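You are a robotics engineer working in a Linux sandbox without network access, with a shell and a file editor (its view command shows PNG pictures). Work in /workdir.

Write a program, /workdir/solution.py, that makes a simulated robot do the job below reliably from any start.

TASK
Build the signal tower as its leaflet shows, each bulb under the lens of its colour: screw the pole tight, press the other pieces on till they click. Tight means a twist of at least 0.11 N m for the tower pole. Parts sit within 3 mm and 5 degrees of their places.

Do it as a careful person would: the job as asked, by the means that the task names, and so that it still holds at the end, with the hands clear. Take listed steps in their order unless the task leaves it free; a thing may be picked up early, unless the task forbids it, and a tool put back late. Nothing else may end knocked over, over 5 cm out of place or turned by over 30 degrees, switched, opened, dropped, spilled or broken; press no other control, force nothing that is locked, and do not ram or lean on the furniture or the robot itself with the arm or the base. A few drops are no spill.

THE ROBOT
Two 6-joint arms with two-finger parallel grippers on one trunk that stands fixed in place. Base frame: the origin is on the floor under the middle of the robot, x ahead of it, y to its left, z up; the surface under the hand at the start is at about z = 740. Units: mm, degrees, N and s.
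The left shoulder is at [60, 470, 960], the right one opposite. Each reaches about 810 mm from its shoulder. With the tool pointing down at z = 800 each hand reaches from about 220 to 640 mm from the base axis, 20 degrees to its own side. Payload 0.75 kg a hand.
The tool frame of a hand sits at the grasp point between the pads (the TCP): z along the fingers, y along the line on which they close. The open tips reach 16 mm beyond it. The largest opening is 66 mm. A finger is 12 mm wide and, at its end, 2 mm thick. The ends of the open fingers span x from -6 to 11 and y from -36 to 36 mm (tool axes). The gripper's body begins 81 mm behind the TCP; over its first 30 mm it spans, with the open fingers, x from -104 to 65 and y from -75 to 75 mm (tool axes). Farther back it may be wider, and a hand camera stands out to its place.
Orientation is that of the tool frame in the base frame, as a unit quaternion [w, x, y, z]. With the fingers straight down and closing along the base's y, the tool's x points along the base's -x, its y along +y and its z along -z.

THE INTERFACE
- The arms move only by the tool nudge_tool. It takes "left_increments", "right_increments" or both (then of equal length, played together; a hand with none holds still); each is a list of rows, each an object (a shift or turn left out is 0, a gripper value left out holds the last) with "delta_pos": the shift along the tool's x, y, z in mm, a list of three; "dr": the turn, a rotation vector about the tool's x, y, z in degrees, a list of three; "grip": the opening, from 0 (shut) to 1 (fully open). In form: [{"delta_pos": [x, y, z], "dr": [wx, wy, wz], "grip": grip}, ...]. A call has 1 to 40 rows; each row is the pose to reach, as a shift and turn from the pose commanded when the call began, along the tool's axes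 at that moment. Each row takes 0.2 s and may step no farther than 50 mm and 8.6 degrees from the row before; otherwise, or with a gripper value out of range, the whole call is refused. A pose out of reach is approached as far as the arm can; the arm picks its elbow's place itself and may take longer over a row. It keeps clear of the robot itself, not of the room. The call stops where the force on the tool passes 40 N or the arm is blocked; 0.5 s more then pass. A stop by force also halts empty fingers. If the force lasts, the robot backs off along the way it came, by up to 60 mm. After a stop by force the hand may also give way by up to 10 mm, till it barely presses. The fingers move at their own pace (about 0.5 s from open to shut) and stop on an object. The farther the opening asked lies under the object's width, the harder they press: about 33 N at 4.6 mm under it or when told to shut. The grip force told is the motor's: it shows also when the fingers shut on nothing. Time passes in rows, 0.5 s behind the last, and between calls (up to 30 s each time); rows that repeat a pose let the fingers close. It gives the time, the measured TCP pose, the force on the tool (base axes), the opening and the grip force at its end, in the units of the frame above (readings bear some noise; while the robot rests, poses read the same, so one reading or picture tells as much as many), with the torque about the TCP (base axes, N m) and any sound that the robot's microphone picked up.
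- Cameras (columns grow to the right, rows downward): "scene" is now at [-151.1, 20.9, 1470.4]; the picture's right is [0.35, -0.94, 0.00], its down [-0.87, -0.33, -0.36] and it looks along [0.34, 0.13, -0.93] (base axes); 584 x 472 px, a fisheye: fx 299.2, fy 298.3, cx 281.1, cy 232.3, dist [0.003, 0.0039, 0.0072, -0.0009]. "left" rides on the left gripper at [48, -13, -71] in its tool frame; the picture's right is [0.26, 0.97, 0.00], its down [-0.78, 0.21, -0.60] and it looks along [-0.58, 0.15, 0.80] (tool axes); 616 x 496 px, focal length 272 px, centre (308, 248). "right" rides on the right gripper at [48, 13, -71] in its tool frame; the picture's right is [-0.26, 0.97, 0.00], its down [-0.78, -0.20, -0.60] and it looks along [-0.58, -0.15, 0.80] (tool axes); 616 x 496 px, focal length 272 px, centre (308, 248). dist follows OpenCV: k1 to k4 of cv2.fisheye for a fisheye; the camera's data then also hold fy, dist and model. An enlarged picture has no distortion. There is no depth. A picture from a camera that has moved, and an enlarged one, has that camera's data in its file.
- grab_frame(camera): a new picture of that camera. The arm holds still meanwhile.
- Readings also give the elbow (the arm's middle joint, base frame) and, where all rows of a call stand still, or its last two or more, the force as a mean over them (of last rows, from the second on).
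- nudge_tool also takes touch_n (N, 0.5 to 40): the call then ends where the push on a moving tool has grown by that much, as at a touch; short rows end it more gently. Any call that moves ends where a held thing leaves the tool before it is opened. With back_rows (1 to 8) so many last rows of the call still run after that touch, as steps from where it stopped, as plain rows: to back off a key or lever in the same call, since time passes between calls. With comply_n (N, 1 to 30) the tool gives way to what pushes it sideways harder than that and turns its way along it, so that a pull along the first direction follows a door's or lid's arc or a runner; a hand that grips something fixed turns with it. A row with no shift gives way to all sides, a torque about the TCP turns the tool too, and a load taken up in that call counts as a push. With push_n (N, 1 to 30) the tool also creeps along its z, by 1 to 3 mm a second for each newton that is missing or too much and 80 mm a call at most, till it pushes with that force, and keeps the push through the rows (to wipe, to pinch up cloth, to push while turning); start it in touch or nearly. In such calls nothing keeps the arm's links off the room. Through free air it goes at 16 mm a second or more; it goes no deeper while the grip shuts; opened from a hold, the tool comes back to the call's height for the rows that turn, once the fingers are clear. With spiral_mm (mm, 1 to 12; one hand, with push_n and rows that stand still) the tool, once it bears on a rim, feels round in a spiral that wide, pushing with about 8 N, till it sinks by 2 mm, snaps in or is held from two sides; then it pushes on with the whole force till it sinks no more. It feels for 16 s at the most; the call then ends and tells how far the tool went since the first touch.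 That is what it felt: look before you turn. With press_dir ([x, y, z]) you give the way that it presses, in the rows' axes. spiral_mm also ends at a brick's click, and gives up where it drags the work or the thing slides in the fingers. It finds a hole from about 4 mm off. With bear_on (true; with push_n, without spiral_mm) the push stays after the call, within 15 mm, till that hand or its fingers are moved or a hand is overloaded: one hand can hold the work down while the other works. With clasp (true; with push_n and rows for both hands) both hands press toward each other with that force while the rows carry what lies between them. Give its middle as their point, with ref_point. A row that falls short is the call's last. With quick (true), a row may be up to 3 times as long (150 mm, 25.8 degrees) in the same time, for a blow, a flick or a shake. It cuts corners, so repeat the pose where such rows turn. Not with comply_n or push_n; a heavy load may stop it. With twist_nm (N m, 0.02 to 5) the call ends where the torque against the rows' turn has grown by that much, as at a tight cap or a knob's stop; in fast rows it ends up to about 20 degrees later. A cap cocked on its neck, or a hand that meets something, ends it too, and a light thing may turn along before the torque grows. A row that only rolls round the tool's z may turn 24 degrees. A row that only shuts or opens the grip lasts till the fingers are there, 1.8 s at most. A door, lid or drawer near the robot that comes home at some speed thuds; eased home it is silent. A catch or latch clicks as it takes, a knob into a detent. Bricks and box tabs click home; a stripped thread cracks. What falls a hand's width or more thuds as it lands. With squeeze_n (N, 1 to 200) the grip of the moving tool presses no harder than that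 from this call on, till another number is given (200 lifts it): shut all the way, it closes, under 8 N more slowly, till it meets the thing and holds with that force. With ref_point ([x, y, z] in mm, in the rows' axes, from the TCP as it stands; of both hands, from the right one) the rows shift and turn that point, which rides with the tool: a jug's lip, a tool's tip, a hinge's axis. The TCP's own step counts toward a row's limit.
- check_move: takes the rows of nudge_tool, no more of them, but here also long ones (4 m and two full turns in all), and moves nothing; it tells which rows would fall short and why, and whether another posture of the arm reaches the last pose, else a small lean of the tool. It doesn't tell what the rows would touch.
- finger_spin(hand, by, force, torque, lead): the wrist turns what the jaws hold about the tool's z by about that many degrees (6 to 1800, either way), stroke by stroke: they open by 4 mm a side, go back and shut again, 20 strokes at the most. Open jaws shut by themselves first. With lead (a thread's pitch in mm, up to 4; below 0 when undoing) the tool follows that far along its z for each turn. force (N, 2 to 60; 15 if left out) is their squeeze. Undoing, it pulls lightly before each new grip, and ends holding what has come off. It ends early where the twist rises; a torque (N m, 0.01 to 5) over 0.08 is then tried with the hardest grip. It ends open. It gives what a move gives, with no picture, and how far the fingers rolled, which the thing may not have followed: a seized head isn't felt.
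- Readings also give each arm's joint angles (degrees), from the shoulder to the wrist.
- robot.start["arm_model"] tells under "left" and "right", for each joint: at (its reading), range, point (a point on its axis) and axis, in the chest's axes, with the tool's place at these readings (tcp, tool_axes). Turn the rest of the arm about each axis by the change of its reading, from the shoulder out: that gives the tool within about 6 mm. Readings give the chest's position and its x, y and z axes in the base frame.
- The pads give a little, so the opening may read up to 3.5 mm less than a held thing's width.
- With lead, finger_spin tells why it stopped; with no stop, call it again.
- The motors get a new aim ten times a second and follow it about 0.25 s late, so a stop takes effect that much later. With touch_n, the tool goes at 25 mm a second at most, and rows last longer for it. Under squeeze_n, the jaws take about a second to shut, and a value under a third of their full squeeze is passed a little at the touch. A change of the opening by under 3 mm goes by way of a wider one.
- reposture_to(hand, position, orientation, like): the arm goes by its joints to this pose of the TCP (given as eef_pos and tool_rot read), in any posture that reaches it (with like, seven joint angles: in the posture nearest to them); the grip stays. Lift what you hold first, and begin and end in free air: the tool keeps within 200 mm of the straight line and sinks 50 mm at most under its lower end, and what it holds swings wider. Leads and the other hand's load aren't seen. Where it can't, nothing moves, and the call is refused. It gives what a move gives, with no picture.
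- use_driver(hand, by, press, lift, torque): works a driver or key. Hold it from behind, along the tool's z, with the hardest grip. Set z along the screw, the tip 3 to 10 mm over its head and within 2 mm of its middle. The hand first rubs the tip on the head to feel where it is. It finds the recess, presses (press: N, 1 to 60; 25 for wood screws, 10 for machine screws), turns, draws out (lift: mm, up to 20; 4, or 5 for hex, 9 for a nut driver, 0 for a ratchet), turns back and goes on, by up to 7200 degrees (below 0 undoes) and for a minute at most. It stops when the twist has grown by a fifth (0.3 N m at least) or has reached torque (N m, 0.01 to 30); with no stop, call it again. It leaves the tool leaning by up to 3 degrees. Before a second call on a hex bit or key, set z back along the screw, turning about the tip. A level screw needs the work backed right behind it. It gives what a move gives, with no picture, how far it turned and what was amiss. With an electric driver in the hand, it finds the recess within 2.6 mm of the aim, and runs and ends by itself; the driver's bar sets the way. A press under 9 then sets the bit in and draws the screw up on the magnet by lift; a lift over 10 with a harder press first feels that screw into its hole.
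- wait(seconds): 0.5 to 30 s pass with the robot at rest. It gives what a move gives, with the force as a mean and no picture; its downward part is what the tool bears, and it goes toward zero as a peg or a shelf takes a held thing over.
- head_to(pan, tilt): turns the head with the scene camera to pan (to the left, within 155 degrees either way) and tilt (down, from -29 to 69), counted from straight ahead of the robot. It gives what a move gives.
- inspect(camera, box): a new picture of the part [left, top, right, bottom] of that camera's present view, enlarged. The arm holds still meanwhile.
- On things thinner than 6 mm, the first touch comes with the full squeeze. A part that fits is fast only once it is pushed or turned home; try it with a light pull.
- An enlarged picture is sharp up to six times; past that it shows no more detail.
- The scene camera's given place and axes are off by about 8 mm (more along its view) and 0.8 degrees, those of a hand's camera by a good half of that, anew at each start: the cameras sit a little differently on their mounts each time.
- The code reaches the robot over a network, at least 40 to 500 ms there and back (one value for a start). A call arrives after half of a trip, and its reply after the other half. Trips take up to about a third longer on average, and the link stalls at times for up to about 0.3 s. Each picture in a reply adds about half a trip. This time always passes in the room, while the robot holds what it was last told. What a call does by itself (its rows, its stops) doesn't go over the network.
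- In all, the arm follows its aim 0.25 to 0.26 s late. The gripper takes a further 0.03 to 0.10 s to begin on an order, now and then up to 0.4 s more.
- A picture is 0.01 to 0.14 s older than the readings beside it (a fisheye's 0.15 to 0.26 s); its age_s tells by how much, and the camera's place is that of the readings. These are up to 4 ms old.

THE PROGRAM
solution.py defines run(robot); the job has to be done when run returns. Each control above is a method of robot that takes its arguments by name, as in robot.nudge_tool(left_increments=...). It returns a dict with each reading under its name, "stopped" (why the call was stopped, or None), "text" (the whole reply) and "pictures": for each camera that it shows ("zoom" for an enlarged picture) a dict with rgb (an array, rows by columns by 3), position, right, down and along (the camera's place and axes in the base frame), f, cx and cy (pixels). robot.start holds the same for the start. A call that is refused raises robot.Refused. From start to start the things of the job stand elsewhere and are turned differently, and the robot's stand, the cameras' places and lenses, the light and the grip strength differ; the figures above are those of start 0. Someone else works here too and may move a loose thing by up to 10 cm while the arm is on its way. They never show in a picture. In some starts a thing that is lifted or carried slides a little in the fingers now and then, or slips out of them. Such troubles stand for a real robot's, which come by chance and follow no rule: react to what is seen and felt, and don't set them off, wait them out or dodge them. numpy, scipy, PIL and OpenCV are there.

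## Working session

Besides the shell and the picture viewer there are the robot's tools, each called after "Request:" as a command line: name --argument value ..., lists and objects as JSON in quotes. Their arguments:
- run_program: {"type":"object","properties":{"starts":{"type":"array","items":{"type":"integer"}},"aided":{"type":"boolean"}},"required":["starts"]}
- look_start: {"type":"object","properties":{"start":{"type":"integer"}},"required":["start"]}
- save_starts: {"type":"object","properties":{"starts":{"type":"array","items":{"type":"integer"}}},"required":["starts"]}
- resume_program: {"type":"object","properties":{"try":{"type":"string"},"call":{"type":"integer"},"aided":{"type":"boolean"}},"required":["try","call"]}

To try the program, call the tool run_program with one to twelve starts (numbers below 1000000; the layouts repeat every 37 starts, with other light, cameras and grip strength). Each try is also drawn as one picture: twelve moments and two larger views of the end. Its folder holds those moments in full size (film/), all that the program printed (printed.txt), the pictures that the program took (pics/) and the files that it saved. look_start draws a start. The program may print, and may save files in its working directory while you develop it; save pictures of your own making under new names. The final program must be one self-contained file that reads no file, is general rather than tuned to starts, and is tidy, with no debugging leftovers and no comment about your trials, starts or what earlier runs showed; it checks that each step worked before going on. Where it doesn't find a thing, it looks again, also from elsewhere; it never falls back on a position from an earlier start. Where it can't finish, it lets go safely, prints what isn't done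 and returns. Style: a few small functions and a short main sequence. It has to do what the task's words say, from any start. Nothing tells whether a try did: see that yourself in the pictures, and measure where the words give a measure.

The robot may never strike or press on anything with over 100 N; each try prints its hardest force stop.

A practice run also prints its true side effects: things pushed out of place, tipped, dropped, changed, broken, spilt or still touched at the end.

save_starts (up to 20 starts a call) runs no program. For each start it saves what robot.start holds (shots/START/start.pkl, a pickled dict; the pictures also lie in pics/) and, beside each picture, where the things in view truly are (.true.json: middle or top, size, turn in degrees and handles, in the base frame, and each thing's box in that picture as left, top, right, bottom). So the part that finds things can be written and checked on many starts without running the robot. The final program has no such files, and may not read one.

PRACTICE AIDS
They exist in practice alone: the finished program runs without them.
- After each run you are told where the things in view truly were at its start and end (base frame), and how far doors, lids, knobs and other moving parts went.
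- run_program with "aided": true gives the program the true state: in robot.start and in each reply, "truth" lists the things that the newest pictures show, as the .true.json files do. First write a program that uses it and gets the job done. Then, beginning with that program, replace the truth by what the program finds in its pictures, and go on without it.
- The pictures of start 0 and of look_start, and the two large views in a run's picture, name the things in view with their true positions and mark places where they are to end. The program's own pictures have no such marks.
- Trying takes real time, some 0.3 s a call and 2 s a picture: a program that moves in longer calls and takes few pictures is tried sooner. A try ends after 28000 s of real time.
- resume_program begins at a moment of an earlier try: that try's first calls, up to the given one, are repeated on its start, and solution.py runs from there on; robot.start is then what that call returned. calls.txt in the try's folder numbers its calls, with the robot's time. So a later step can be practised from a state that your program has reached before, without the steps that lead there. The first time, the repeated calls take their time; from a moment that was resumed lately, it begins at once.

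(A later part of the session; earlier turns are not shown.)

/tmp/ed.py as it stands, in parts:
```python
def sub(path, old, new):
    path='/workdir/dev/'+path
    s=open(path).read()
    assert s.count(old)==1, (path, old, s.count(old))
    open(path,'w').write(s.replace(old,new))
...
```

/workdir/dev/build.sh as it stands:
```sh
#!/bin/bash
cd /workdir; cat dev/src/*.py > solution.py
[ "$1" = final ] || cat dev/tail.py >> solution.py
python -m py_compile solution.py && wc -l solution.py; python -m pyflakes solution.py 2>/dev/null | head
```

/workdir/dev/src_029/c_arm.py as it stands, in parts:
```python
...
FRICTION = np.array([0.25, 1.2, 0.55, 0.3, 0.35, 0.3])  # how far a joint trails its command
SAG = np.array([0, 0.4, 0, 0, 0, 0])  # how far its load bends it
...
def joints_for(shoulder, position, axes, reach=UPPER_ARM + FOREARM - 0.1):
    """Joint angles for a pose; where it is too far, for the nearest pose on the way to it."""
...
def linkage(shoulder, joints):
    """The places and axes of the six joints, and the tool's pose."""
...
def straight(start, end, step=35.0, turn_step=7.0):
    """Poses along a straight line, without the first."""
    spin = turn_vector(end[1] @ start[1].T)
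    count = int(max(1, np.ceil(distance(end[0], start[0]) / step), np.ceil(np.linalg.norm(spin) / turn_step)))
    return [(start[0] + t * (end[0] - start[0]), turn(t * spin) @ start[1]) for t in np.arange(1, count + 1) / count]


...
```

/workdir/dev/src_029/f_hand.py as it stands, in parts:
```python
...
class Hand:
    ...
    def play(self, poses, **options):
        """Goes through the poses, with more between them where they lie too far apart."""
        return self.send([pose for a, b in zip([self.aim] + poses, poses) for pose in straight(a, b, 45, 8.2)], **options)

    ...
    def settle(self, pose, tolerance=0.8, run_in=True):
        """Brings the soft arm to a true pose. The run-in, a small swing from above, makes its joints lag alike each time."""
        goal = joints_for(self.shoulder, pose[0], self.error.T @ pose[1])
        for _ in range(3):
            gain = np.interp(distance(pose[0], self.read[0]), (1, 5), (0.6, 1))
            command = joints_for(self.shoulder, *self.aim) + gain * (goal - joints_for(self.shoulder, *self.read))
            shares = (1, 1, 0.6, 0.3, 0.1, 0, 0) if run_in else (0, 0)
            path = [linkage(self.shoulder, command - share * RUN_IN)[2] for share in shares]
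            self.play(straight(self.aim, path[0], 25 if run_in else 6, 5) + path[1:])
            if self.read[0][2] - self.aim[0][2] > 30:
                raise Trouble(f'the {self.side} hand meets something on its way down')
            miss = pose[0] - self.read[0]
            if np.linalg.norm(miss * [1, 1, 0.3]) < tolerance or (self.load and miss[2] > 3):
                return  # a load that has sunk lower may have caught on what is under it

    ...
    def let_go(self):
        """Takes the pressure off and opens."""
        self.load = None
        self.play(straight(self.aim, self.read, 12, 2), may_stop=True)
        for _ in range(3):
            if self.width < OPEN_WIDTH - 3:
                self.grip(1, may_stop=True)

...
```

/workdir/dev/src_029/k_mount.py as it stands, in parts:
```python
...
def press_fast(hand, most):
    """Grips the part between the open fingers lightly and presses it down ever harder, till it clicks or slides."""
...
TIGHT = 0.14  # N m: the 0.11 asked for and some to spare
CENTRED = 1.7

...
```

```bash
cd /workdir/dev && cat /tmp/ed.py && python - <<'E'
import sys; sys.path.insert(0,'/tmp')
from ed import *
sub('src/f_hand.py', '''        """Takes the pressure off and opens."""
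        self.load = None
        self.play(straight(self.aim, self.read, 12, 2), may_stop=True)
''', '''        """Takes off as much of the pressure as would move the free hand, and opens."""
        self.load, joints = None, joints_for(self.shoulder, *self.read)
        lead = (joints_for(self.shoulder, *self.aim) - joints).clip(-FRICTION - SAG, FRICTION - SAG)
        self.play(straight(self.aim, linkage(self.shoulder, joints + lead)[2], 12, 2), may_stop=True)
''')
sub('src/k_mount.py', '''    for _ in range(3):
        if hand.sounds[heard:][-1:] == ['pop']:
            heard = len(hand.sounds)
            press_fast(hand, 12)
''', '''    for _ in range(3):
        if hand.sounds[heard:][-1:] == ['pop']:
            heard = len(hand.sounds)
            press_fast(hand, 15)
''')
sub('src/k_mount.py', 'CENTRED = 1.7', 'CENTRED = 1.5')
E
grep -n "refast\|PRESS_FAST" -A12 ../runs/029_start13/log.txt | sed -n 1,45p | cut -c1-170
```

```text
def sub(path, old, new):
    path='/workdir/dev/'+path
    s=open(path).read()
    assert s.count(old)==1, (path, old, s.count(old))
    open(path,'w').write(s.replace(old,new))
def between(path, start, end, new):
    path='/workdir/dev/'+path
    s=open(path).read()
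    a=s.index(start); b=s.index(end,a) if end else len(s)
    open(path,'w').write(s[:a]+new+s[b:])
492:#367 t809 c209 PRESS_FAST left 12
493-#368 t814 c209    grip l 0 w 17.6 gf 9.2 read [386.3  -6.6 875.9]
494-#369 t816 c209    press l 3N read [386.9  -8.4 875.5] held [385.   -5.5 853.5] F [-11.   12.    4.2] T [-0.17, -0.15, 0.05]
495-#370 t817 c209    press l 6N read [386.7  -8.1 875.1] held [384.8  -5.2 853.1] F [ 0.7 -2.6 10.1] T [0.18, 0.23, -0.03]
496-#371 t818 c209    press l 9N read [386.1  -8.  873.6] held [384.2  -5.1 851.6] F [-1.7 -1.1 11. ] T [-0.04, -0.07, 0.0]
497-#372 t820 c209    !!   ['heard: snap']
498-#372 t820 c209    press l 12N read [385.5  -7.3 873.5] held [383.5  -4.3 851.6] F [-7.6  6.4 12.3] T [-0.27, -0.17, 0.03]
499-#374 t823 c209    grip l 1 w 65.8 gf 0.1 read [387.9  -7.5 871.2]
500-#375 t824 c209    glide l miss [-3.7  0.7  9. ] turn [-0.7 -0.4  0.1]
501-#375 t824 c209 MOUNT  green lens
502-#375 t824 c209 PICK  left green lens R
503-#377 t829 c209    DRIFT [ 0.1 -0.2 -1. ] [ 0. -0.  0.]
504-#377 t829 c210    fit lens sc 0.68 moved [-4.3 -7.2 -1.7] tilt 1.5 base [527.3 318.3 738.3] green lens(525 317 740 t0)
--
539:#400 t870 c216 PRESS_FAST left 12
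540-#401 t872 c216    grip l 0 w 49.2 gf 8.5 read [385.7  -5.8 877.2]
541-#402 t874 c216    press l 3N read [386.6  -7.7 877.2] held [385.3  -5.8 846.7] F [-10.4  12.3   4.8] T [-0.1, -0.11, 0.04]
542-#403 t875 c216    press l 6N read [386.6  -7.7 877.2] held [385.3  -5.8 846.7] F [-4.9  4.3  8.1] T [0.0, 0.0, 0.03]
543-#404 t877 c216    press l 9N read [385.5  -7.  871.9] held [383.9  -4.8 841.4] F [ 0.  -2.1  9.6] T [0.14, 0.13, 0.07]
544-#406 t880 c216    grip l 1 w 65.9 gf 0.0 read [388.4  -8.7 871.7]
545-#407 t882 c216    glide l miss [-3.9  0.8  6.4] turn [-0.6 -0.3  0. ]
546-#407 t882 c216 MOUNT  amber bulb
547-#407 t882 c216 PICK  left amber bulb R
548-#409 t884 c216    DRIFT [ 0.1  0.3 -1.1] [-0.1 -0.1  0.1]
549-#409 t884 c217    fit bulb sc 0.62 moved [-4.5 -3.5  1.4] tilt 1.9 base [470.3 149.8 741.4] amber bulb(468 146 740 t0)
550-#409 t884 c217    level_by l E [ 1.7 -1.5 -0. ]
551-#410 t888 c217    settle l n1 miss [ 1.6 -0.3  0.7] lag [-4.6  2.9 -1.9]
--
874:#635 t1363 c309 PRESS_FAST right 15
875-#636 t1366 c309    grip r 0 w 49.3 gf 9.1 read [387.2 -12.1 838.2]
876-#637 t1367 c309    !!   ['heard: snap']
877-#637 t1367 c309    press r 3N read [387.8 -11.9 838.6] held [382.8   7.4 826.7] F [5.7 1.6 1.9] T [0.07, 0.04, 0.29]
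878-#639 t1370 c309    grip r 1 w 65.8 gf 0.1 read [387.7 -11.3 839.1]
879-#640 t1372 c309    glide r miss [ 2.  -0.7 -2. ] turn [-0.5 -0.3  0.1]
880-#640 t1372 c309 PRINT The signal tower is built.
881-#641 t1379 c309 END
```

```bash
cd /workdir && dev/build.sh && cp -r dev/src dev/src_030
```

```text
1681 solution.py
```

Request:
run_program --starts '[22,23,24,25,26,27,28,29,30,31,32,33]' --aided true

```text
start 22: the program ran to its end; ended at 438 s after 218 calls; force stops 0; side effects: none; picture: runs/030_start22/film.png
truly, at the start (base frame, mm): foot collar middle [320.0, 44.0, 747.0], turned -100.0 degrees; tower pole middle [453.0, 122.0, 772.0], turned -18.0 degrees; terminal housing middle [362.0, 131.0, 765.0], turned 109.0 degrees; green bulb middle [646.0, -147.0, 754.0], turned -54.0 degrees; green lens middle [537.0, 209.0, 767.0], turned 126.0 degrees; amber lens middle [546.0, -303.0, 767.0], turned 0.0 degrees; red bulb middle [381.0, -58.0, 754.0], turned 136.0 degrees; red lens middle [309.0, -284.0, 767.0], turned 172.0 degrees; tower buzzer middle [379.0, -178.0, 756.0], turned -151.0 degrees; top cover middle [514.0, 58.0, 748.0], turned -104.0 degrees; tower foot middle [480.0, -75.0, 758.0], turned -90.0 degrees; signal tower leaflet middle [779.0, -90.0, 873.0], turned -91.0 degrees
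truly, at the end (base frame, mm): foot collar middle [395.0, -25.0, 761.0], turned -81.0 degrees; tower pole middle [351.0, 7.0, 766.0], turned 115.0 degrees; terminal housing middle [362.0, 131.0, 765.0], turned 109.0 degrees; green lens middle [537.0, 209.0, 767.0], turned 126.0 degrees; amber lens middle [546.0, -303.0, 767.0], turned 0.0 degrees; red lens middle [309.0, -284.0, 767.0], turned 172.0 degrees; tower buzzer middle [379.0, -178.0, 756.0], turned -151.0 degrees; top cover middle [514.0, 58.0, 748.0], turned -104.0 degrees
Trouble: the pole is not in the fingers as it should be.
Trouble: the pole is not in the fingers as it should be.
Trouble: the pole is not in the fingers as it should be.
Trouble: the pole is not in the fingers as it should be.
Trouble: the pole is not in the fingers as it should be.
Trouble: the pole is not in the fingers as it should be.
Not done: g failed. Not mounted: housing, green bulb, green lens, amber bulb, amber lens, red bulb, red lens, buzzer, cover.

start 23: the program ran to its end; ended at 861 s after 504 calls; force stops 0; side effects: none; picture: runs/030_start23/film.png
truly, at the start (base frame, mm): foot collar middle [341.0, 270.0, 747.0], turned -54.0 degrees; tower pole middle [295.0, 138.0, 772.0], turned -84.0 degrees; terminal housing middle [443.0, 267.0, 765.0], turned 0.0 degrees; green bulb middle [300.0, -238.0, 754.0], turned -44.0 degrees; green lens middle [318.0, 21.0, 767.0], turned -132.0 degrees; amber bulb middle [418.0, 199.0, 754.0], turned 37.0 degrees; amber lens middle [496.0, -158.0, 767.0], turned -160.0 degrees; red bulb middle [396.0, 153.0, 754.0], turned 142.0 degrees; red lens middle [293.0, -159.0, 767.0], turned 177.0 degrees; tower buzzer middle [379.0, -90.0, 756.0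], turned -173.0 degrees; top cover middle [545.0, 89.0, 748.0], turned 88.0 degrees; tower foot middle [430.0, 25.0, 758.0], turned -90.0 degrees; signal tower leaflet middle [717.0, 5.0, 873.0], turned -91.0 degrees
truly, at the end (base frame, mm): foot collar middle [420.0, 32.0, 761.0], turned -77.0 degrees; tower pole middle [419.0, 31.0, 796.0], turned -94.0 degrees; terminal housing middle [419.0, 31.0, 840.0], turned 11.0 degrees; green lens middle [419.0, 31.0, 878.0], turned -136.0 degrees; amber bulb middle [419.0, 31.0, 910.0], turned 67.0 degrees; amber lens middle [419.0, 31.0, 918.0], turned -139.0 degrees; red bulb middle [419.0, 31.0, 950.0], turned 122.0 degrees; red lens middle [419.0, 31.0, 958.0], turned -154.0 degrees; tower buzzer middle [419.0, 31.0, 987.0], turned -156.0 degrees; top cover middle [419.0, 31.0, 1005.0], turned 77.0 degrees; hose coupling middle [530.0, 565.0, 752.0], turned -90.0 degrees
The signal tower is built.

start 24: the program ran to its end; ended at 964 s after 534 calls; force stops 0; side effects: none; picture: runs/030_start24/film.png
truly, at the start (base frame, mm): foot collar middle [354.0, -141.0, 747.0], turned -168.0 degrees; tower pole middle [432.0, -146.0, 772.0], turned 174.0 degrees; terminal housing middle [433.0, 95.0, 765.0], turned -112.0 degrees; green bulb middle [290.0, -87.0, 754.0], turned -166.0 degrees; green lens middle [539.0, 75.0, 767.0], turned 90.0 degrees; amber bulb middle [357.0, -49.0, 754.0], turned 148.0 degrees; amber lens middle [517.0, -149.0, 767.0], turned 113.0 degrees; red bulb middle [543.0, 200.0, 754.0], turned -93.0 degrees; red lens middle [418.0, -234.0, 767.0], turned -32.0 degrees; tower buzzer middle [348.0, 84.0, 756.0], turned -92.0 degrees; top cover middle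 [624.0, -68.0, 748.0], turned -97.0 degrees; tower foot middle [480.0, -25.0, 758.0], turned -90.0 degrees
truly, at the end (base frame, mm): foot collar middle [394.0, -10.0, 761.0], turned -151.0 degrees; tower pole middle [394.0, -11.0, 796.0], turned -177.0 degrees; terminal housing middle [394.0, -11.0, 840.0], turned -140.0 degrees; green bulb middle [394.0, -11.0, 870.0], turned -170.0 degrees; green lens middle [394.0, -11.0, 878.0], turned 72.0 degrees; amber bulb middle [394.0, -11.0, 910.0], turned 145.0 degrees; amber lens middle [394.0, -11.0, 918.0], turned 131.0 degrees; red bulb middle [394.0, -11.0, 950.0], turned -122.0 degrees; red lens middle [394.0, -11.0, 958.0], turned -14.0 degrees; tower buzzer middle [394.0, -11.0, 987.0], turned -82.0 degrees; top cover middle [394.0, -11.0, 1005.0], turned -80.0 degrees; hose coupling middle [580.0, 515.0, 752.0], turned -90.0 degrees
The signal tower is built.

start 25: the program ran to its end; ended at 466 s after 143 calls; force stops 0; side effects: none; picture: runs/030_start25/film.png
truly, at the start (base frame, mm): foot collar middle [412.0, 127.0, 747.0], turned 9.0 degrees; tower pole middle [329.0, -244.0, 772.0], turned -31.0 degrees; terminal housing middle [331.0, -50.0, 765.0], turned -10.0 degrees; green bulb middle [398.0, -196.0, 754.0], turned -96.0 degrees; green lens middle [414.0, 207.0, 767.0], turned 23.0 degrees; amber bulb middle [310.0, 94.0, 754.0], turned -117.0 degrees; amber lens middle [465.0, -229.0, 767.0], turned 157.0 degrees; red bulb middle [406.0, 5.0, 754.0], turned 111.0 degrees; red lens middle [327.0, -123.0, 767.0], turned -5.0 degrees; tower buzzer middle [562.0, -181.0, 756.0], turned -150.0 degrees; top cover middle [517.0, 77.0, 748.0], turned 75.0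 degrees; tower foot middle [480.0, -75.0, 758.0], turned -90.0 degrees
truly, at the end (base frame, mm): foot collar middle [395.0, 17.0, 761.0], turned 15.0 degrees; tower pole middle [329.0, -244.0, 772.0], turned -31.0 degrees; terminal housing middle [331.0, -50.0, 765.0], turned -10.0 degrees; green bulb middle [398.0, -196.0, 754.0], turned -96.0 degrees; green lens middle [414.0, 207.0, 767.0], turned 23.0 degrees; amber bulb middle [310.0, 94.0, 754.0], turned -117.0 degrees; amber lens middle [465.0, -229.0, 767.0], turned 157.0 degrees; red bulb middle [341.0, 152.0, 754.0], turned -139.0 degrees; red lens middle [327.0, -123.0, 767.0], turned -5.0 degrees; tower buzzer middle [562.0, -181.0, 756.0], turned -150.0 degrees; top cover middle [517.0, 77.0, 748.0], turned 75.0 degrees
Trouble: the pole is not where it was.
Trouble: no hand can bring the pole to the tower.
Trouble: no hand can bring the pole to the tower.
Trouble: no hand can bring the pole to the tower.
Trouble: no hand can bring the pole to the tower.
Trouble: no hand can bring the pole to the tower.
Not done: g failed. Not mounted: pole, housing, green bulb, green lens, amber bulb, amber lens, red bulb, red lens, buzzer, cover.

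start 26: the program ran to its end; ended at 854 s after 500 calls; force stops 0; side effects: none; picture: runs/030_start26/film.png
truly, at the start (base frame, mm): foot collar middle [454.0, 334.0, 747.0], turned -162.0 degrees; tower pole middle [483.0, -79.0, 772.0], turned 79.0 degrees; terminal housing middle [435.0, -168.0, 765.0], turned -157.0 degrees; green bulb middle [406.0, -72.0, 754.0], turned 138.0 degrees; green lens middle [599.0, -73.0, 767.0], turned -144.0 degrees; amber bulb middle [520.0, 280.0, 754.0], turned 140.0 degrees; amber lens middle [342.0, -35.0, 767.0], turned 33.0 degrees; red bulb middle [528.0, -96.0, 754.0], turned -43.0 degrees; red lens middle [324.0, -210.0, 767.0], turned 161.0 degrees; tower buzzer middle [351.0, 150.0, 756.0], turned -43.0 degrees; top cover middle [527.0, 156.0, 748.0], turned 120.0 degrees; tower foot middle [480.0, 25.0, 758.0], turned -90.0 degrees
truly, at the end (base frame, mm): foot collar middle [320.0, 19.0, 761.0], turned 144.0 degrees; tower pole middle [319.0, 19.0, 796.0], turned 116.0 degrees; terminal housing middle [319.0, 19.0, 840.0], turned 167.0 degrees; green bulb middle [319.0, 19.0, 870.0], turned 152.0 degrees; green lens middle [319.0, 19.0, 878.0], turned -117.0 degrees; amber bulb middle [319.0, 19.0, 910.0], turned 104.0 degrees; amber lens middle [319.0, 19.0, 918.0], turned 28.0 degrees; red lens middle [319.0, 19.0, 958.0], turned 179.0 degrees; tower buzzer middle [319.0, 19.0, 987.0], turned -55.0 degrees; top cover middle [319.0, 19.0, 1005.0], turned 94.0 degrees
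The signal tower is built.

start 27: the program ran to its end; ended at 1153 s after 532 calls; force stops 0; side effects: none; picture: runs/030_start27/film.png
truly, at the start (base frame, mm): foot collar middle [453.0, 231.0, 747.0], turned 29.0 degrees; tower pole middle [348.0, -35.0, 772.0], turned 52.0 degrees; terminal housing middle [498.0, 134.0, 765.0], turned -46.0 degrees; green bulb middle [577.0, -289.0, 754.0], turned -51.0 degrees; green lens middle [579.0, 291.0, 767.0], turned 103.0 degrees; amber bulb middle [408.0, 62.0, 754.0], turned 27.0 degrees; amber lens middle [479.0, -147.0, 767.0], turned 176.0 degrees; red bulb middle [302.0, 264.0, 754.0], turned -48.0 degrees; red lens middle [413.0, -221.0, 767.0], turned 22.0 degrees; tower buzzer middle [303.0, -109.0, 756.0], turned -159.0 degrees; top cover middle [563.0, -162.0, 748.0], turned 123.0 degrees; tower foot middle [480.0, -25.0, 758.0], turned -90.0 degrees
truly, at the end (base frame, mm): foot collar middle [379.0, -18.0, 761.0], turned -2.0 degrees; tower pole middle [378.0, -18.0, 796.0], turned 9.0 degrees; terminal housing middle [378.0, -18.0, 840.0], turned -63.0 degrees; green lens middle [378.0, -18.0, 878.0], turned 66.0 degrees; amber bulb middle [378.0, -18.0, 910.0], turned 60.0 degrees; amber lens middle [378.0, -18.0, 918.0], turned -166.0 degrees; red bulb middle [378.0, -18.0, 950.0], turned -98.0 degrees; red lens middle [378.0, -18.0, 958.0], turned 43.0 degrees; tower buzzer middle [378.0, -18.0, 987.0], turned 171.0 degrees; top cover middle [378.0, -18.0, 1005.0], turned 147.0 degrees; hose coupling middle [580.0, 515.0, 752.0], turned -90.0 degrees
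The signal tower is built.

start 28: the program ran to its end; ended at 1049 s after 478 calls; force stops 0; side effects: none; picture: runs/030_start28/film.png
truly, at the start (base frame, mm): foot collar middle [414.0, 317.0, 747.0], turned 73.0 degrees; tower pole middle [425.0, -180.0, 772.0], turned 149.0 degrees; terminal housing middle [378.0, 151.0, 765.0], turned -97.0 degrees; green bulb middle [398.0, -88.0, 754.0], turned 53.0 degrees; green lens middle [301.0, 320.0, 767.0], turned -76.0 degrees; amber bulb middle [369.0, 257.0, 754.0], turned 86.0 degrees; amber lens middle [533.0, 130.0, 767.0], turned -136.0 degrees; red bulb middle [505.0, 259.0, 754.0], turned -4.0 degrees; red lens middle [291.0, 203.0, 767.0], turned 81.0 degrees; tower buzzer middle [312.0, -192.0, 756.0], turned -47.0 degrees; top cover middle [308.0, 0.0, 748.0], turned 77.0 degrees; tower foot middle [430.0, 25.0, 758.0], turned -90.0 degrees; clamp plate middle [680.0, 455.0, 744.0], turned 0.0 degrees
truly, at the end (base frame, mm): foot collar middle [399.0, 30.0, 761.0], turned 3.0 degrees; tower pole middle [398.0, 30.0, 796.0], turned 166.0 degrees; terminal housing middle [398.0, 30.0, 840.0], turned -105.0 degrees; green lens middle [398.0, 30.0, 878.0], turned -126.0 degrees; amber bulb middle [398.0, 30.0, 910.0], turned 130.0 degrees; amber lens middle [398.0, 30.0, 918.0], turned -150.0 degrees; red bulb middle [398.0, 30.0, 950.0], turned -88.0 degrees; red lens middle [398.0, 30.0, 958.0], turned 76.0 degrees; tower buzzer middle [398.0, 30.0, 987.0], turned -69.0 degrees; top cover middle [398.0, 30.0, 1005.0], turned 54.0 degrees
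Trouble: the red bulb is not where it was.
The signal tower is built.

start 29: the program ran to its end; ended at 916 s after 514 calls; force stops 0; side effects: none; picture: runs/030_start29/film.png
truly, at the start (base frame, mm): foot collar middle [466.0, -72.0, 747.0], turned 9.0 degrees; tower pole middle [399.0, -78.0, 772.0], turned -17.0 degrees; terminal housing middle [335.0, 237.0, 765.0], turned 117.0 degrees; green bulb middle [474.0, -194.0, 754.0], turned 162.0 degrees; green lens middle [350.0, 415.0, 767.0], turned 159.0 degrees; amber bulb middle [545.0, 360.0, 754.0], turned -117.0 degrees; amber lens middle [324.0, 120.0, 767.0], turned 94.0 degrees; red bulb middle [474.0, 336.0, 754.0], turned 142.0 degrees; red lens middle [543.0, -146.0, 767.0], turned -13.0 degrees; tower buzzer middle [376.0, 6.0, 756.0], turned 152.0 degrees; top cover middle [464.0, 207.0, 748.0], turned -132.0 degrees; tower foot middle [480.0, 75.0, 758.0], turned -90.0 degrees; hose coupling middle [580.0, 615.0, 752.0], turned -90.0 degrees; signal tower leaflet middle [762.0, 170.0, 873.0], turned -88.0 degrees; clamp plate middle [730.0, 505.0, 744.0], turned 0.0 degrees
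truly, at the end (base frame, mm): foot collar middle [322.0, 6.0, 761.0], turned 18.0 degrees; tower pole middle [321.0, 4.0, 796.0], turned -10.0 degrees; terminal housing middle [321.0, 4.0, 840.0], turned 97.0 degrees; green lens middle [321.0, 4.0, 878.0], turned 139.0 degrees; amber bulb middle [321.0, 4.0, 910.0], turned -166.0 degrees; amber lens middle [321.0, 4.0, 918.0], turned 71.0 degrees; red bulb middle [321.0, 4.0, 950.0], turned 99.0 degrees; red lens middle [321.0, 4.0, 958.0], turned 14.0 degrees; tower buzzer middle [321.0, 4.0, 987.0], turned 156.0 degrees; top cover middle [321.0, 4.0, 1005.0], turned -160.0 degrees; hose coupling middle [580.0, 615.0, 752.0], turned -90.0 degrees
The signal tower is built.

start 30: the program ran to its end; ended at 1174 s after 578 calls; force stops 0; side effects: none; picture: runs/030_start30/film.png
truly, at the start (base frame, mm): foot collar middle [263.0, 110.0, 747.0], turned -142.0 degrees; tower pole middle [543.0, -88.0, 772.0], turned 99.0 degrees; terminal housing middle [393.0, 89.0, 765.0], turned -107.0 degrees; green bulb middle [499.0, -219.0, 754.0], turned 95.0 degrees; green lens middle [430.0, 182.0, 767.0], turned 57.0 degrees; amber bulb middle [365.0, 191.0, 754.0], turned 1.0 degrees; amber lens middle [371.0, -247.0, 767.0], turned 66.0 degrees; red bulb middle [484.0, 63.0, 754.0], turned 34.0 degrees; red lens middle [296.0, -53.0, 767.0], turned -158.0 degrees; tower buzzer middle [478.0, -160.0, 756.0], turned -69.0 degrees; top cover middle [399.0, 271.0, 748.0], turned 57.0 degrees; tower foot middle [430.0, -25.0, 758.0], turned -90.0 degrees; signal tower leaflet middle [722.0, 11.0, 873.0], turned -91.0 degrees
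truly, at the end (base frame, mm): foot collar middle [380.0, -5.0, 761.0], turned -143.0 degrees; tower pole middle [381.0, -4.0, 796.0], turned 95.0 degrees; terminal housing middle [381.0, -4.0, 840.0], turned -80.0 degrees; green bulb middle [381.0, -4.0, 870.0], turned 64.0 degrees; green lens middle [381.0, -4.0, 878.0], turned 44.0 degrees; amber bulb middle [381.0, -4.0, 910.0], turned 17.0 degrees; amber lens middle [381.0, -4.0, 918.0], turned 85.0 degrees; red bulb middle [381.0, -4.0, 950.0], turned 20.0 degrees; red lens middle [381.0, -4.0, 958.0], turned 167.0 degrees; tower buzzer middle [381.0, -4.0, 987.0], turned -50.0 degrees; top cover middle [381.0, -4.0, 1005.0], turned 1.0 degrees; hose coupling middle [530.0, 515.0, 752.0], turned -90.0 degrees
The signal tower is built.

start 31: the program ran to its end; ended at 866 s after 451 calls; force stops 0; side effects: none; picture: runs/030_start31/film.png
truly, at the start (base frame, mm): foot collar middle [432.0, 317.0, 747.0], turned 19.0 degrees; tower pole middle [364.0, -260.0, 772.0], turned 79.0 degrees; terminal housing middle [449.0, 114.0, 765.0], turned -102.0 degrees; green bulb middle [298.0, -258.0, 754.0], turned -142.0 degrees; green lens middle [540.0, 185.0, 767.0], turned -109.0 degrees; amber bulb middle [467.0, -220.0, 754.0], turned 175.0 degrees; amber lens middle [437.0, -163.0, 767.0], turned 164.0 degrees; red bulb middle [392.0, 216.0, 754.0], turned 28.0 degrees; red lens middle [592.0, -18.0, 767.0], turned 32.0 degrees; tower buzzer middle [371.0, 83.0, 756.0], turned 66.0 degrees; top cover middle [602.0, 94.0, 748.0], turned -86.0 degrees; tower foot middle [480.0, -25.0, 758.0], turned -90.0 degrees
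truly, at the end (base frame, mm): foot collar middle [324.0, -33.0, 761.0], turned -27.0 degrees; tower pole middle [326.0, -33.0, 796.0], turned 96.0 degrees; terminal housing middle [326.0, -33.0, 840.0], turned -153.0 degrees; green lens middle [326.0, -33.0, 878.0], turned -140.0 degrees; amber bulb middle [326.0, -33.0, 910.0], turned 128.0 degrees; amber lens middle [326.0, -33.0, 918.0], turned -177.0 degrees; red bulb middle [326.0, -33.0, 950.0], turned 1.0 degrees; red lens middle [326.0, -33.0, 958.0], turned 50.0 degrees; tower buzzer middle [326.0, -33.0, 987.0], turned 52.0 degrees; top cover middle [326.0, -33.0, 1005.0], turned -115.0 degrees; hose coupling middle [580.0, 515.0, 752.0], turned -90.0 degrees
The signal tower is built.

start 32: the program ran to its end; ended at 829 s after 445 calls; force stops 0; side effects: none; picture: runs/030_start32/film.png
truly, at the start (base frame, mm): foot collar middle [385.0, 9.0, 747.0], turned -178.0 degrees; tower pole middle [389.0, -321.0, 772.0], turned -157.0 degrees; terminal housing middle [288.0, 49.0, 765.0], turned -54.0 degrees; green bulb middle [314.0, -152.0, 754.0], turned -41.0 degrees; green lens middle [437.0, 247.0, 767.0], turned -21.0 degrees; amber bulb middle [519.0, 133.0, 754.0], turned 87.0 degrees; amber lens middle [545.0, -198.0, 767.0], turned -1.0 degrees; red bulb middle [582.0, -104.0, 754.0], turned 14.0 degrees; red lens middle [403.0, -236.0, 767.0], turned 89.0 degrees; tower buzzer middle [420.0, 100.0, 756.0], turned 128.0 degrees; top cover middle [537.0, 203.0, 748.0], turned 17.0 degrees; tower foot middle [480.0, -75.0, 758.0], turned -90.0 degrees
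truly, at the end (base frame, mm): foot collar middle [376.0, -17.0, 761.0], turned -80.0 degrees; tower pole middle [376.0, -17.0, 796.0], turned -147.0 degrees; terminal housing middle [376.0, -17.0, 840.0], turned -49.0 degrees; green bulb middle [376.0, -17.0, 870.0], turned -37.0 degrees; green lens middle [376.0, -17.0, 878.0], turned -48.0 degrees; amber bulb middle [376.0, -17.0, 910.0], turned 112.0 degrees; amber lens middle [376.0, -17.0, 918.0], turned 26.0 degrees; red lens middle [376.0, -17.0, 958.0], turned 110.0 degrees; tower buzzer middle [376.0, -17.0, 987.0], turned 117.0 degrees; top cover middle [376.0, -17.0, 1005.0], turned -11.0 degrees; hose coupling middle [580.0, 465.0, 752.0], turned -90.0 degrees
The signal tower is built.

start 33: the program ran to its end; ended at 1167 s after 554 calls; force stops 0; side effects: none; picture: runs/030_start33/film.png
truly, at the start (base frame, mm): foot collar middle [501.0, 350.0, 747.0], turned -91.0 degrees; tower pole middle [330.0, -87.0, 772.0], turned 24.0 degrees; terminal housing middle [525.0, 198.0, 765.0], turned -173.0 degrees; green bulb middle [512.0, -124.0, 754.0], turned 104.0 degrees; green lens middle [392.0, 318.0, 767.0], turned 94.0 degrees; amber bulb middle [302.0, 92.0, 754.0], turned 166.0 degrees; amber lens middle [545.0, 58.0, 767.0], turned 106.0 degrees; red bulb middle [415.0, 221.0, 754.0], turned -76.0 degrees; red lens middle [317.0, -183.0, 767.0], turned -49.0 degrees; tower buzzer middle [416.0, -160.0, 756.0], turned 111.0 degrees; top cover middle [309.0, -1.0, 748.0], turned 146.0 degrees; tower foot middle [430.0, 25.0, 758.0], turned -90.0 degrees; hose coupling middle [530.0, 565.0, 752.0], turned -90.0 degrees; clamp plate middle [680.0, 455.0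, 744.0], turned 0.0 degrees; signal tower leaflet middle [732.0, 45.0, 873.0], turned -78.0 degrees
truly, at the end (base frame, mm): foot collar middle [414.0, 29.0, 761.0], turned -117.0 degrees; tower pole middle [415.0, 28.0, 796.0], turned 36.0 degrees; terminal housing middle [415.0, 28.0, 840.0], turned 166.0 degrees; green lens middle [415.0, 28.0, 878.0], turned 68.0 degrees; amber lens middle [415.0, 28.0, 918.0], turned 110.0 degrees; red bulb middle [415.0, 28.0, 950.0], turned -90.0 degrees; red lens middle [415.0, 28.0, 958.0], turned -71.0 degrees; tower buzzer middle [415.0, 28.0, 987.0], turned 126.0 degrees; top cover middle [415.0, 28.0, 1005.0], turned 146.0 degrees; hose coupling middle [530.0, 565.0, 752.0], turned -90.0 degrees
Trouble: the foot is not where it was.
The signal tower is built.
```

```bash
cd /workdir; python dev/summ.py 030; grep -n "MOUNT  pole" runs/030_start22/log.txt | head -3; awk '/MOUNT  pole/{f=1} f' runs/030_start22/log.txt | grep -v DRIFT | head -90 | cut -c1-190
```

```text
030_start22 t438 net 0 twist collar | ! Trouble: the pole is not in the fingers as it should be. ! Trouble: the pole is not in the fingers as it should be. ! Trouble: the pole is not in the fingers as it should be. ! Trouble: the pole is not in the fingers as it should be. ! Trouble: the pole is not in the fingers as it should be. ! Trouble: the pole is not in the fingers as it should be. ! Not done: g failed. Not mounted: housing, green bulb, green lens, amb
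030_start23 t860 net 9 twist 0.241 collar 2.1 2.5 2.0 2.6 reset 2.8 2.2 2.2 reset reset 1.4 | pole retry green lens<snap, pop> refast amber bulb<snap> side housing <snap>
030_start24 t964 net 9 twist 0.175 collar 3.5 3.5 3.5 3.5 reset 1.5 | green lens<pop> refast amber bulb<snap> side housing <snap>
030_start25 t466 net 0 twist collar | ! Trouble: the pole is not where it was. ! Trouble: no hand can bring the pole to the tower. ! Trouble: no hand can bring the pole to the tower. ! Trouble: no hand can bring the pole to the tower. ! Trouble: no hand can bring the pole to the tower. ! Trouble: no hand can bring the pole to the tower. ! Not done: g failed. Not mounted: pole, housing, green bulb, green len
030_start26 t854 net 9 twist 0.227 collar 3.1 3.1 3.1 3.1 reset 0.7 | amber bulb<snap, pop> refast amber lens<snap> side housing <snap>
030_start27 t1153 net 9 twist 0.200 collar 2.1 1.9 2.4 1.5 reset 2.8 2.6 2.7 reset 0.8 | green lens<pop> refast amber bulb<snap> side housing <snap>
030_start28 t1049 net 9 twist 0.313 collar 1.4 1.4 | green lens<snap, pop> refast amber bulb<snap> ! Trouble: the red bulb is not where it was. side housing <snap>
030_start29 t916 net 9 twist 0.204 collar 3.2 3.3 3.3 3.4 reset 1.6 | green lens<snap, pop> refast amber bulb<snap> side housing <snap>
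030_start30 t1174 net 9 twist 0.213 collar 2.0 2.0 2.0 2.0 reset 2.9 2.8 2.8 reset 0.7 | green lens<snap, pop> refast amber bulb<snap> side housing <snap>
030_start31 t866 net 9 twist 0.183 collar 2.6 2.6 2.8 2.8 reset 1.6 | amber bulb<pop> side housing <snap>
030_start32 t828 net 9 twist 0.151 collar 0.6 0.7 | amber bulb<pop> side housing <snap>
030_start33 t1167 net 9 twist 0.215 collar 2.0 2.0 2.0 2.0 reset 0.7 | red lens<pop, snap> buzzer<snap, pop> cover<snap, pop> side housing side housing ! Trouble: the foot is not where it was. side housing side green lens <snap>
107:#86 t166 c29 MOUNT  pole
#86 t166 c29 MOUNT  pole
#86 t166 c29 PICK  left pole R
#88 t169 c29    fit pole sc 0.48 moved [ 8.5  9.9 -0.1] tilt 1.9 base [453.9 124.8 739.9] pole(453 122 740 t0)
#88 t169 c29    level_by l E [ 1.9 -3.8 -0.1]
#90 t174 c29    settle l n2 miss [-0.8  0.3 -0.8] lag [-2.2 -1.7  1.2]
#91 t174 c30    fit pole sc 0.52 moved [ 0.7 -0.  -0.3] tilt 0.3 base [453.7 127.6 739.6] pole(453 122 740 t0)
#91 t174 c30    level_by l E [ 1.7 -3.6 -0.1]
#92 t176 c30    settle l n1 miss [-0.6 -1.6 -0. ] lag [-3.  -3.5  1.5]
#93 t176 c30    fit pole sc 0.53 moved [-0.4  0.4  1.4] tilt 0.6 base [453.3 127.5 740.9] pole(453 122 740 t0)
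#93 t176 c31    level_by l E [ 1.9 -3.1 -0.1]
#94 t178 c31    settle l n1 miss [-1.  -0.6 -0.6] lag [-4.1 -3.9  1.2]
#95 t178 c31    fit pole sc 0.56 moved [-0.2  0.4  0.6] tilt 0.4 base [452.6 128.1 741.5] pole(453 122 740 t0)
#95 t178 c31    level_by l E [ 2.  -2.7 -0.1]
#96 t180 c31    settle l n1 miss [-0.5 -0.9 -0.8] lag [-4.4 -4.7  0.7]
#97 t182 c31    grip l 0 w 23.4 gf 30.1 read [452.6 129.1 785. ]
#98 t184 c31    glide l miss [-0.4 -6.5 10.3] turn [-1.8 -0.4 -0.1]
#99 t184 c32    fit pole sc 0.55 moved [1.3 0.4 1.2] tilt 0.1 base [453.7 136.4 766.1] pole(454 130 765 t2)
#99 t184 c32 PUT_ON  left 0
#101 t187 c32    fit pole sc 0.65 moved [ 0.3 -0.3 -0.2] tilt 0.2 base [385.1   4.7 787.9] pole(384 -3 785 t4)
#101 t187 c32    fit tower sc 0.62 moved [-1.3 -2.1 -2.9] tilt 0.1 base [393.7 -20.8 738. ] foot(392 -25 740 t0)
#101 t187 c32    level_by l E [ 0.1 -4.3 -0. ]
#103 t192 c32    settle l n2 miss [0.7 0.7 2.4] lag [-0.5 -4.4 13.4]
#104 t192 c33    fit pole sc 0.58 moved [ 0.3  0.1 -1. ] tilt 0.2 base [393.  -21.4 782.6] pole(392 -28 780 t2)
#104 t192 c33    fit tower sc 0.58 moved [1.4 1.3 3.4] tilt 0.6 base [394.7 -19.4 741.4] foot(392 -25 740 t0)
#104 t192 c33    level_by l E [-0.2 -4.8  0. ]
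#106 t198 c33    settle l n2 miss [ 0.5 -0.6 -0.2] lag [-0.2 -4.8 13.1]
#107 t198 c34    fit pole sc 0.62 moved [ 1.4 -1.   0.5] tilt 2.1 base [397.  -21.  781.1] pole(394 -26 780 t1)
#107 t198 c34    fit tower sc 0.59 moved [-0.1  0.6  0.4] tilt 0.4 base [395.4 -19.1 741.9] foot(392 -24 740 t0)
#107 t198 c34    level_by l E [-0.4 -5.2  0. ]
#110 t206 c34    settle l n3 miss [ 4.9 -6.8  3.5] lag [-0.3 -5.5 12.9]
#111 t206 c35    fit pole sc 0.61 moved [ 0.2 -0.3  0.1] tilt 0.4 base [391.  -12.9 777.4] pole(389 -19 776 t2)
#111 t206 c35    fit tower sc 0.58 moved [-0.6 -0.6  0.6] tilt 0.2 base [395.2 -20.1 742.5] foot(392 -24 740 t0)
#111 t206 c35    level_by l E [-0.2 -5.2  0. ]
#114 t214 c35    settle l n3 miss [ 4.7 -8.6  4. ] lag [-0.6 -5.9 13.3]
#115 t214 c36    fit pole sc 0.62 moved [ 0.3 -0.2 -0.2] tilt 0.5 base [390.6 -11.5 777.2] pole(388 -17 776 t2)
#115 t214 c36    fit tower sc 0.57 moved [-0.  -0.   0.2] tilt 0.2 base [395.2 -19.9 742.6] foot(392 -24 740 t0)
#115 t214 c36    level_by l E [-0.  -5.2  0. ]
#118 t222 c36    settle l n3 miss [ 4.2 -6.9  0.4] lag [-1.1 -4.4 10.2]
#119 t222 c36    fit pole sc 0.66 moved [-0.4  0.1  0.7] tilt 0.8 base [390.9 -12.8 781.8] pole(389 -19 780 t1)
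#119 t222 c37    fit tower sc 0.59 moved [-0.1  0.3 -0.1] tilt 0.3 base [395.  -19.5 742.5] foot(392 -24 740 t0)
#119 t222 c37    level_by l E [ 0.2 -5.4 -0. ]
#120 t225 c37    settle l n1 miss [ 6.9 -8.9  3.6] lag [-0.1 -4.8 12.7]
#121 t226 c37    press l 0N read [388.1 -10.  822. ] held [388.5 -10.3 777.9] F [-5.7  6.3  4.3] T [0.21, 0.08, -0.03]
#122 t228 c37    press l 3N read [388.3 -10.4 822. ] held [388.8 -10.9 777.9] F [-0.3 -0.3  7.7] T [0.14, 0.11, 0.02]
#123 t229 c37    press l 7N read [388.5 -10.5 822. ] held [389.  -10.9 777.9] F [-8.2  9.9  9.7] T [-0.32, -0.26, 0.06]
#124 t230 c37    press l 12N read [388.3 -10.1 821.7] held [389.  -10.7 777.6] F [-10.   10.9  15.6] T [-0.28, -0.31, 0.04]
#125 t232 c37    press l 18N read [387.7  -9.3 820.7] held [388.2  -9.7 776.6] F [-11.1  13.1  20.1] T [-0.29, -0.29, 0.02]
#126 t233 c37    !!   ['left hand out of reach, approached as far as the arm can: row 3 (row 3: joint 2 at its end (1 is at the shoulder); short by 4.0 mm and 1.0 degrees)']
#126 t233 c37    press l 24N read [385.4  -6.1 813.6] held [385.5  -5.8 769.5] F [ 2.6 -4.8 22.7] T [0.32, 0.21, -0.01]
#126 t233 c37 PRESS_HOME left 0 -> True pole(389 -19 780 t1) foot(392 -24 740 t0)
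#128 t235 c37    grip l 1 w 65.9 gf 0.0 read [383.   -0.4 786.5]
#129 t237 c37    glide l miss [ 13.6 -21.8  35.2] turn [-2.3 -1.6 -0.3]
#129 t237 c37 SCREW_TIGHT 
#129 t237 c37 SIGHT_TOWER  right 0 20
#132 t248 c37    fit tower sc 0.38 moved [-2.1  0.8 -1.4] tilt 0.9 base [390.9 -18.  738.6] foot(392 -24 740 t0)
#132 t248 c38    level_by r E [2.2 1.3 0. ]
#134 t254 c38    settle r n2 miss [-0.  -0.4  0.7] lag [-3.7  0.5 -5.8]
#135 t254 c38    fit pole sc 0.22 moved [-8.1  1.1 -3.4] tilt 1.0 base [383.5 -14.7 763.2] pole(351 7 738 t121)
#135 t254 c38    fit pole sc 0.21 moved [-8.2  1.2 -2. ] tilt 0.7 base [383.7 -14.6 753.6] pole(351 7 738 t121)
#135 t254 c39    fit pole sc 0.22 moved [ -1.5  -2.8 -10.2] tilt 0.4 base [390.6 -18.7 734.4] pole(351 7 738 t121)
#135 t254 c39    fit pole sc 0.24 moved [-9.5  1.1 -6.7] tilt 0.4 base [382.5 -15.3 726.9] pole(351 7 738 t121)
#135 t254 c39 PRINT Trouble: the pole is not in the fingers as it should be.
#135 t254 c39 EMPTY_HANDS 
#137 t258 c39    glide l miss [-2.3  2.7 12.6] turn [-1.1 -1.5 -0.3]
#139 t261 c39    glide r miss [-0.7  2.   8.4] turn [0.9 0.1 0.2]
#139 t261 c39 RECOVER 
#145 t269 c44 found foot(381 -49) cover(501 30) red bulb(302 -181) amber bulb(580 -25) amber lens(536 -330) buzzer(368 -204) green lens(522 180) red lens(299 -311) housing(350 104) green bul
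#145 t269 c44 SCREW_TIGHT 
#145 t269 c44 SIGHT_TOWER  right 0 20
#147 t280 c46    fit tower sc 0.40 moved [ 5.  13.3 -1.2] tilt 0.3 base [391.9 -15.9 738.8] foot(392 -24 740 t0)
#147 t280 c46    level_by r E [2.  1.6 0. ]
#150 t288 c46    settle r n3 miss [-1.8 -0.1 -3.6] lag [-3.3  0.  -6.7]
#151 t288 c46    fit pole sc 0.23 moved [-9.2  0.2 -4.3] tilt 1.2 base [381.7 -15.5 761.8] pole(351 7 738 t121)
#151 t288 c46    fit pole sc 0.19 moved [-6.8  2.9 -2.3] tilt 0.6 base [384.5 -13.7 752.8] pole(351 7 738 t121)
#151 t288 c47    fit pole sc 0.25 moved [-9.8  0.4 -5.1] tilt 1.3 base [381.  -15.4 738.9] pole(351 7 738 t121)
#151 t288 c47    fit pole sc 0.27 moved [ -0.7  -4.7 -11.7] tilt 1.2 base [391.2 -21.  721.3] pole(351 7 738 t121)
#151 t288 c47 PRINT Trouble: the pole is not in the fingers as it should be.
#151 t288 c47 EMPTY_HANDS 
#153 t293 c47    glide l miss [-2.5  2.4 11.7] turn [-1.  -1.4 -0.3]
#155 t296 c47    glide r miss [-0.3  1.   6.8] turn [0.8 0.  0.1]
#155 t296 c47 RECOVER 
#161 t304 c53 found foot(381 -49) cover(501 30) red bulb(302 -181) amber bulb(580 -25) amber lens(536 -330) buzzer(368 -204) green lens(522 180) red lens(299 -311) housing(350 104) green bul
#161 t304 c53 SCREW_TIGHT 
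#161 t304 c53 SIGHT_TOWER  right 0 20
#163 t316 c54    fit tower sc 0.41 moved [ 4.8 12.7 -1.1] tilt 0.3 base [391.3 -16.6 738.9] foot(392 -24 740 t0)
#163 t316 c54    level_by r E [1.9 1.3 0. ]
#164 t320 c54    settle r n1 miss [-0.5  0.5  2. ] lag [-3.6 -0.1 -5.6]
#165 t320 c55    fit pole sc 0.22 moved [ 3.4 -6.3 -8.1] tilt 1.5 base [396.3 -23.3 758.4] pole(351 7 738 t121)
#165 t320 c55    fit pole sc 0.21 moved [ 4.1 -6.  -0.4] tilt 0.8 base [396.6 -23.  755.1] pole(351 7 738 t121)
#165 t320 c56    fit pole sc 0.22 moved [ -8.8   1.5 -12.8] tilt 1.8 base [382.3 -15.4 731.7] pole(351 7 738 t121)
```

View /workdir/runs/030_start22/film.png

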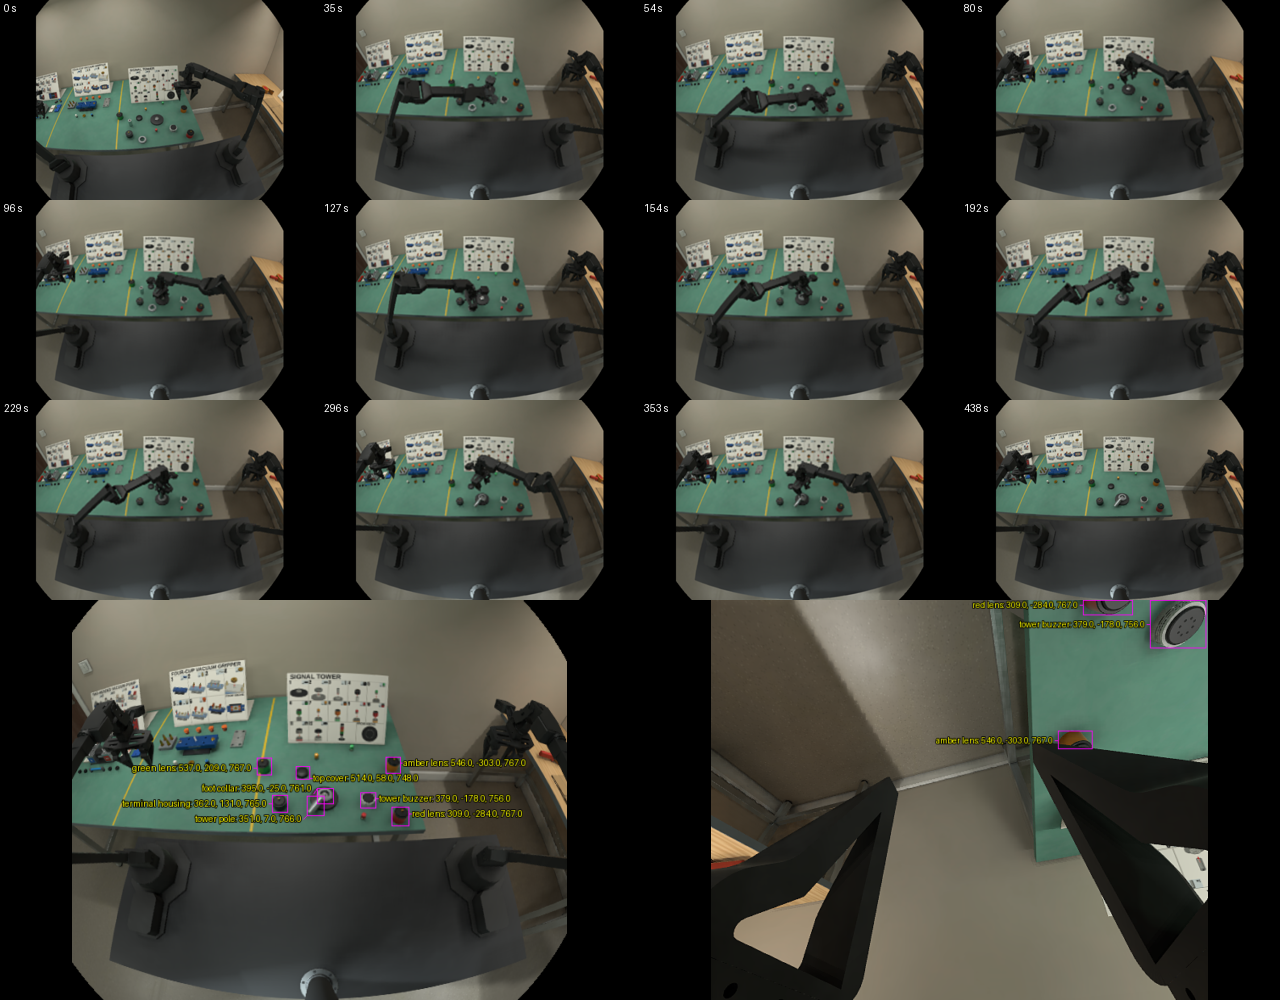

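```bash
cd /workdir && awk '/MOUNT  pole/{f=1} f' runs/030_start25/log.txt | grep -v DRIFT | head -42 | cut -c1-420; grep found runs/030_start25/log.txt | head -1 | cut -c1-400; ls runs/030_start25 | tr '\n' ' '
```

```text
#82 t177 c29 MOUNT  pole
#82 t177 c63 MOVE_ASIDE  pole
#82 t177 c91 PICK  right pole R
#85 t218 c91    fit pole sc 0.24 moved [-9.4 33.5 17.1] tilt 2.1 base [ 307.9 -206.   757.1] pole(329 -244 740 t0)
#85 t218 c91 PRINT Trouble: the pole is not where it was.
#85 t218 c91 EMPTY_HANDS 
#87 t222 c91    glide l miss [ 1.3 -3.   1.6] turn [ 0.9  0.1 -0.3]
#89 t226 c91    glide r miss [-1.6 -1.2 -3.2] turn [-0.9  0.6  0.2]
#89 t226 c91 RECOVER 
#95 t234 c109 found foot(408 7) cover(535 66) amber bulb(322 87) red bulb(354 145) pole(337 -260) amber lens(478 -246) red lens(336 -135) buzzer(578 -199) green lens(430 201) housing(340 -61) green bulb(409 -211) missing [] suspects [('pole', 'pole(329 -244 740 t0)')]
#95 t234 c109 STAND_UP  pole
#97 t256 c110 found red lens(335 -123) green bulb(410 -194) missing [] suspects []
#97 t256 c118 REST sc 0.67 axis [0. 0. 1.] mid [ 342.4 -245.8  773. ] pole(329 -244 740 t0)
#97 t256 c118    level_by r E [5.7 3.7 0.1]
#97 t256 c118 MOUNT  pole
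#97 t256 c154 PRINT Trouble: no hand can bring the pole to the tower.
#97 t256 c154 EMPTY_HANDS 
#99 t289 c154    glide l miss [ 1.4 -1.7  1.8] turn [ 0.9  0.1 -0. ]
#101 t292 c154    glide r miss [ 2.2  3.4 -2.9] turn [-1.1  0.8  0.2]
#101 t292 c154 RECOVER 
#107 t298 c161 found foot(408 7) cover(535 66) amber bulb(322 87) red bulb(354 145) pole(337 -260) amber lens(478 -246) red lens(336 -135) buzzer(578 -199) green lens(430 201) housing(340 -61) green bulb(409 -211) missing [] suspects []
#107 t298 c161 MOUNT  pole
#107 t298 c203 PRINT Trouble: no hand can bring the pole to the tower.
#107 t298 c203 EMPTY_HANDS 
#109 t333 c203    glide l miss [ 1.4 -2.8  0.2] turn [ 0.8  0.3 -0.3]
#111 t336 c203    glide r miss [3.5 0.4 1.7] turn [-0.7  0.5  0.1]
#111 t336 c203 RECOVER 
#117 t340 c209 found foot(408 7) cover(535 66) amber bulb(322 87) red bulb(354 145) pole(337 -260) amber lens(478 -246) buzzer(578 -199) red lens(336 -135) green lens(430 201) housing(340 -61) green bulb(409 -211) missing [] suspects []
#117 t340 c209 MOUNT  pole
#117 t340 c245 PRINT Trouble: no hand can bring the pole to the tower.
#117 t340 c245 EMPTY_HANDS 
#119 t375 c245    glide l miss [ 2.1 -1.9  1.2] turn [ 0.8  0.5 -0.3]
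#121 t378 c245    glide r miss [ 3.8  1.2 -0.2] turn [-0.7  0.2  0.1]
#121 t378 c245 RECOVER 
#127 t383 c251 found foot(408 7) cover(535 66) amber bulb(322 87) red bulb(354 145) pole(337 -260) amber lens(478 -246) red lens(336 -135) buzzer(578 -199) green lens(430 201) housing(340 -61) green bulb(409 -211) missing [] suspects []
#127 t383 c251 MOUNT  pole
#127 t383 c288 PRINT Trouble: no hand can bring the pole to the tower.
#127 t383 c288 EMPTY_HANDS 
#129 t417 c288    glide l miss [ 2.  -1.6  0.5] turn [ 0.9  0.3 -0.2]
#131 t420 c288    glide r miss [3.1 0.5 1. ] turn [-0.7  0.2  0.1]
#131 t420 c288 RECOVER 
#137 t425 c292 found foot(408 7) cover(535 66) amber bulb(322 87) red bulb(354 145) pole(337 -260) amber lens(478 -246) red lens(336 -135) buzzer(578 -199) green lens(430 201) housing(340 -61) green bulb(409 -211) missing [] suspects []
#6 t9 c5 found foot(494 -88) cover(535 66) collar(426 119) pole(337 -260) amber lens(478 -246) amber bulb(322 87) red bulb(420 -5) red lens(336 -135) buzzer(578 -199) green lens(430 201) housing(340 -61) green bulb(409 -211) missing [] suspects []
calls.txt film film.png find0006.jpg find0095.jpg find0097.jpg find0107.jpg find0117.jpg find0127.jpg find0137.jpg fit0008.jpg fit0011.jpg fit0013.jpg fit0015.jpg fit0017.jpg fit0022.jpg fit0024.jpg fit0036.jpg fit0039.jpg fit0041.jpg fit0043.jpg fit0054.jpg fit0057.jpg fit0059.jpg fit0062.jpg fit0064.jpg fit0066.jpg fit0070.jpg fit0072.jpg fit0074.jpg fit0078.jpg fit0085.jpg log.txt moves.pkl pics printed.txt rest0097.jpg solution.py views.pkl 
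```

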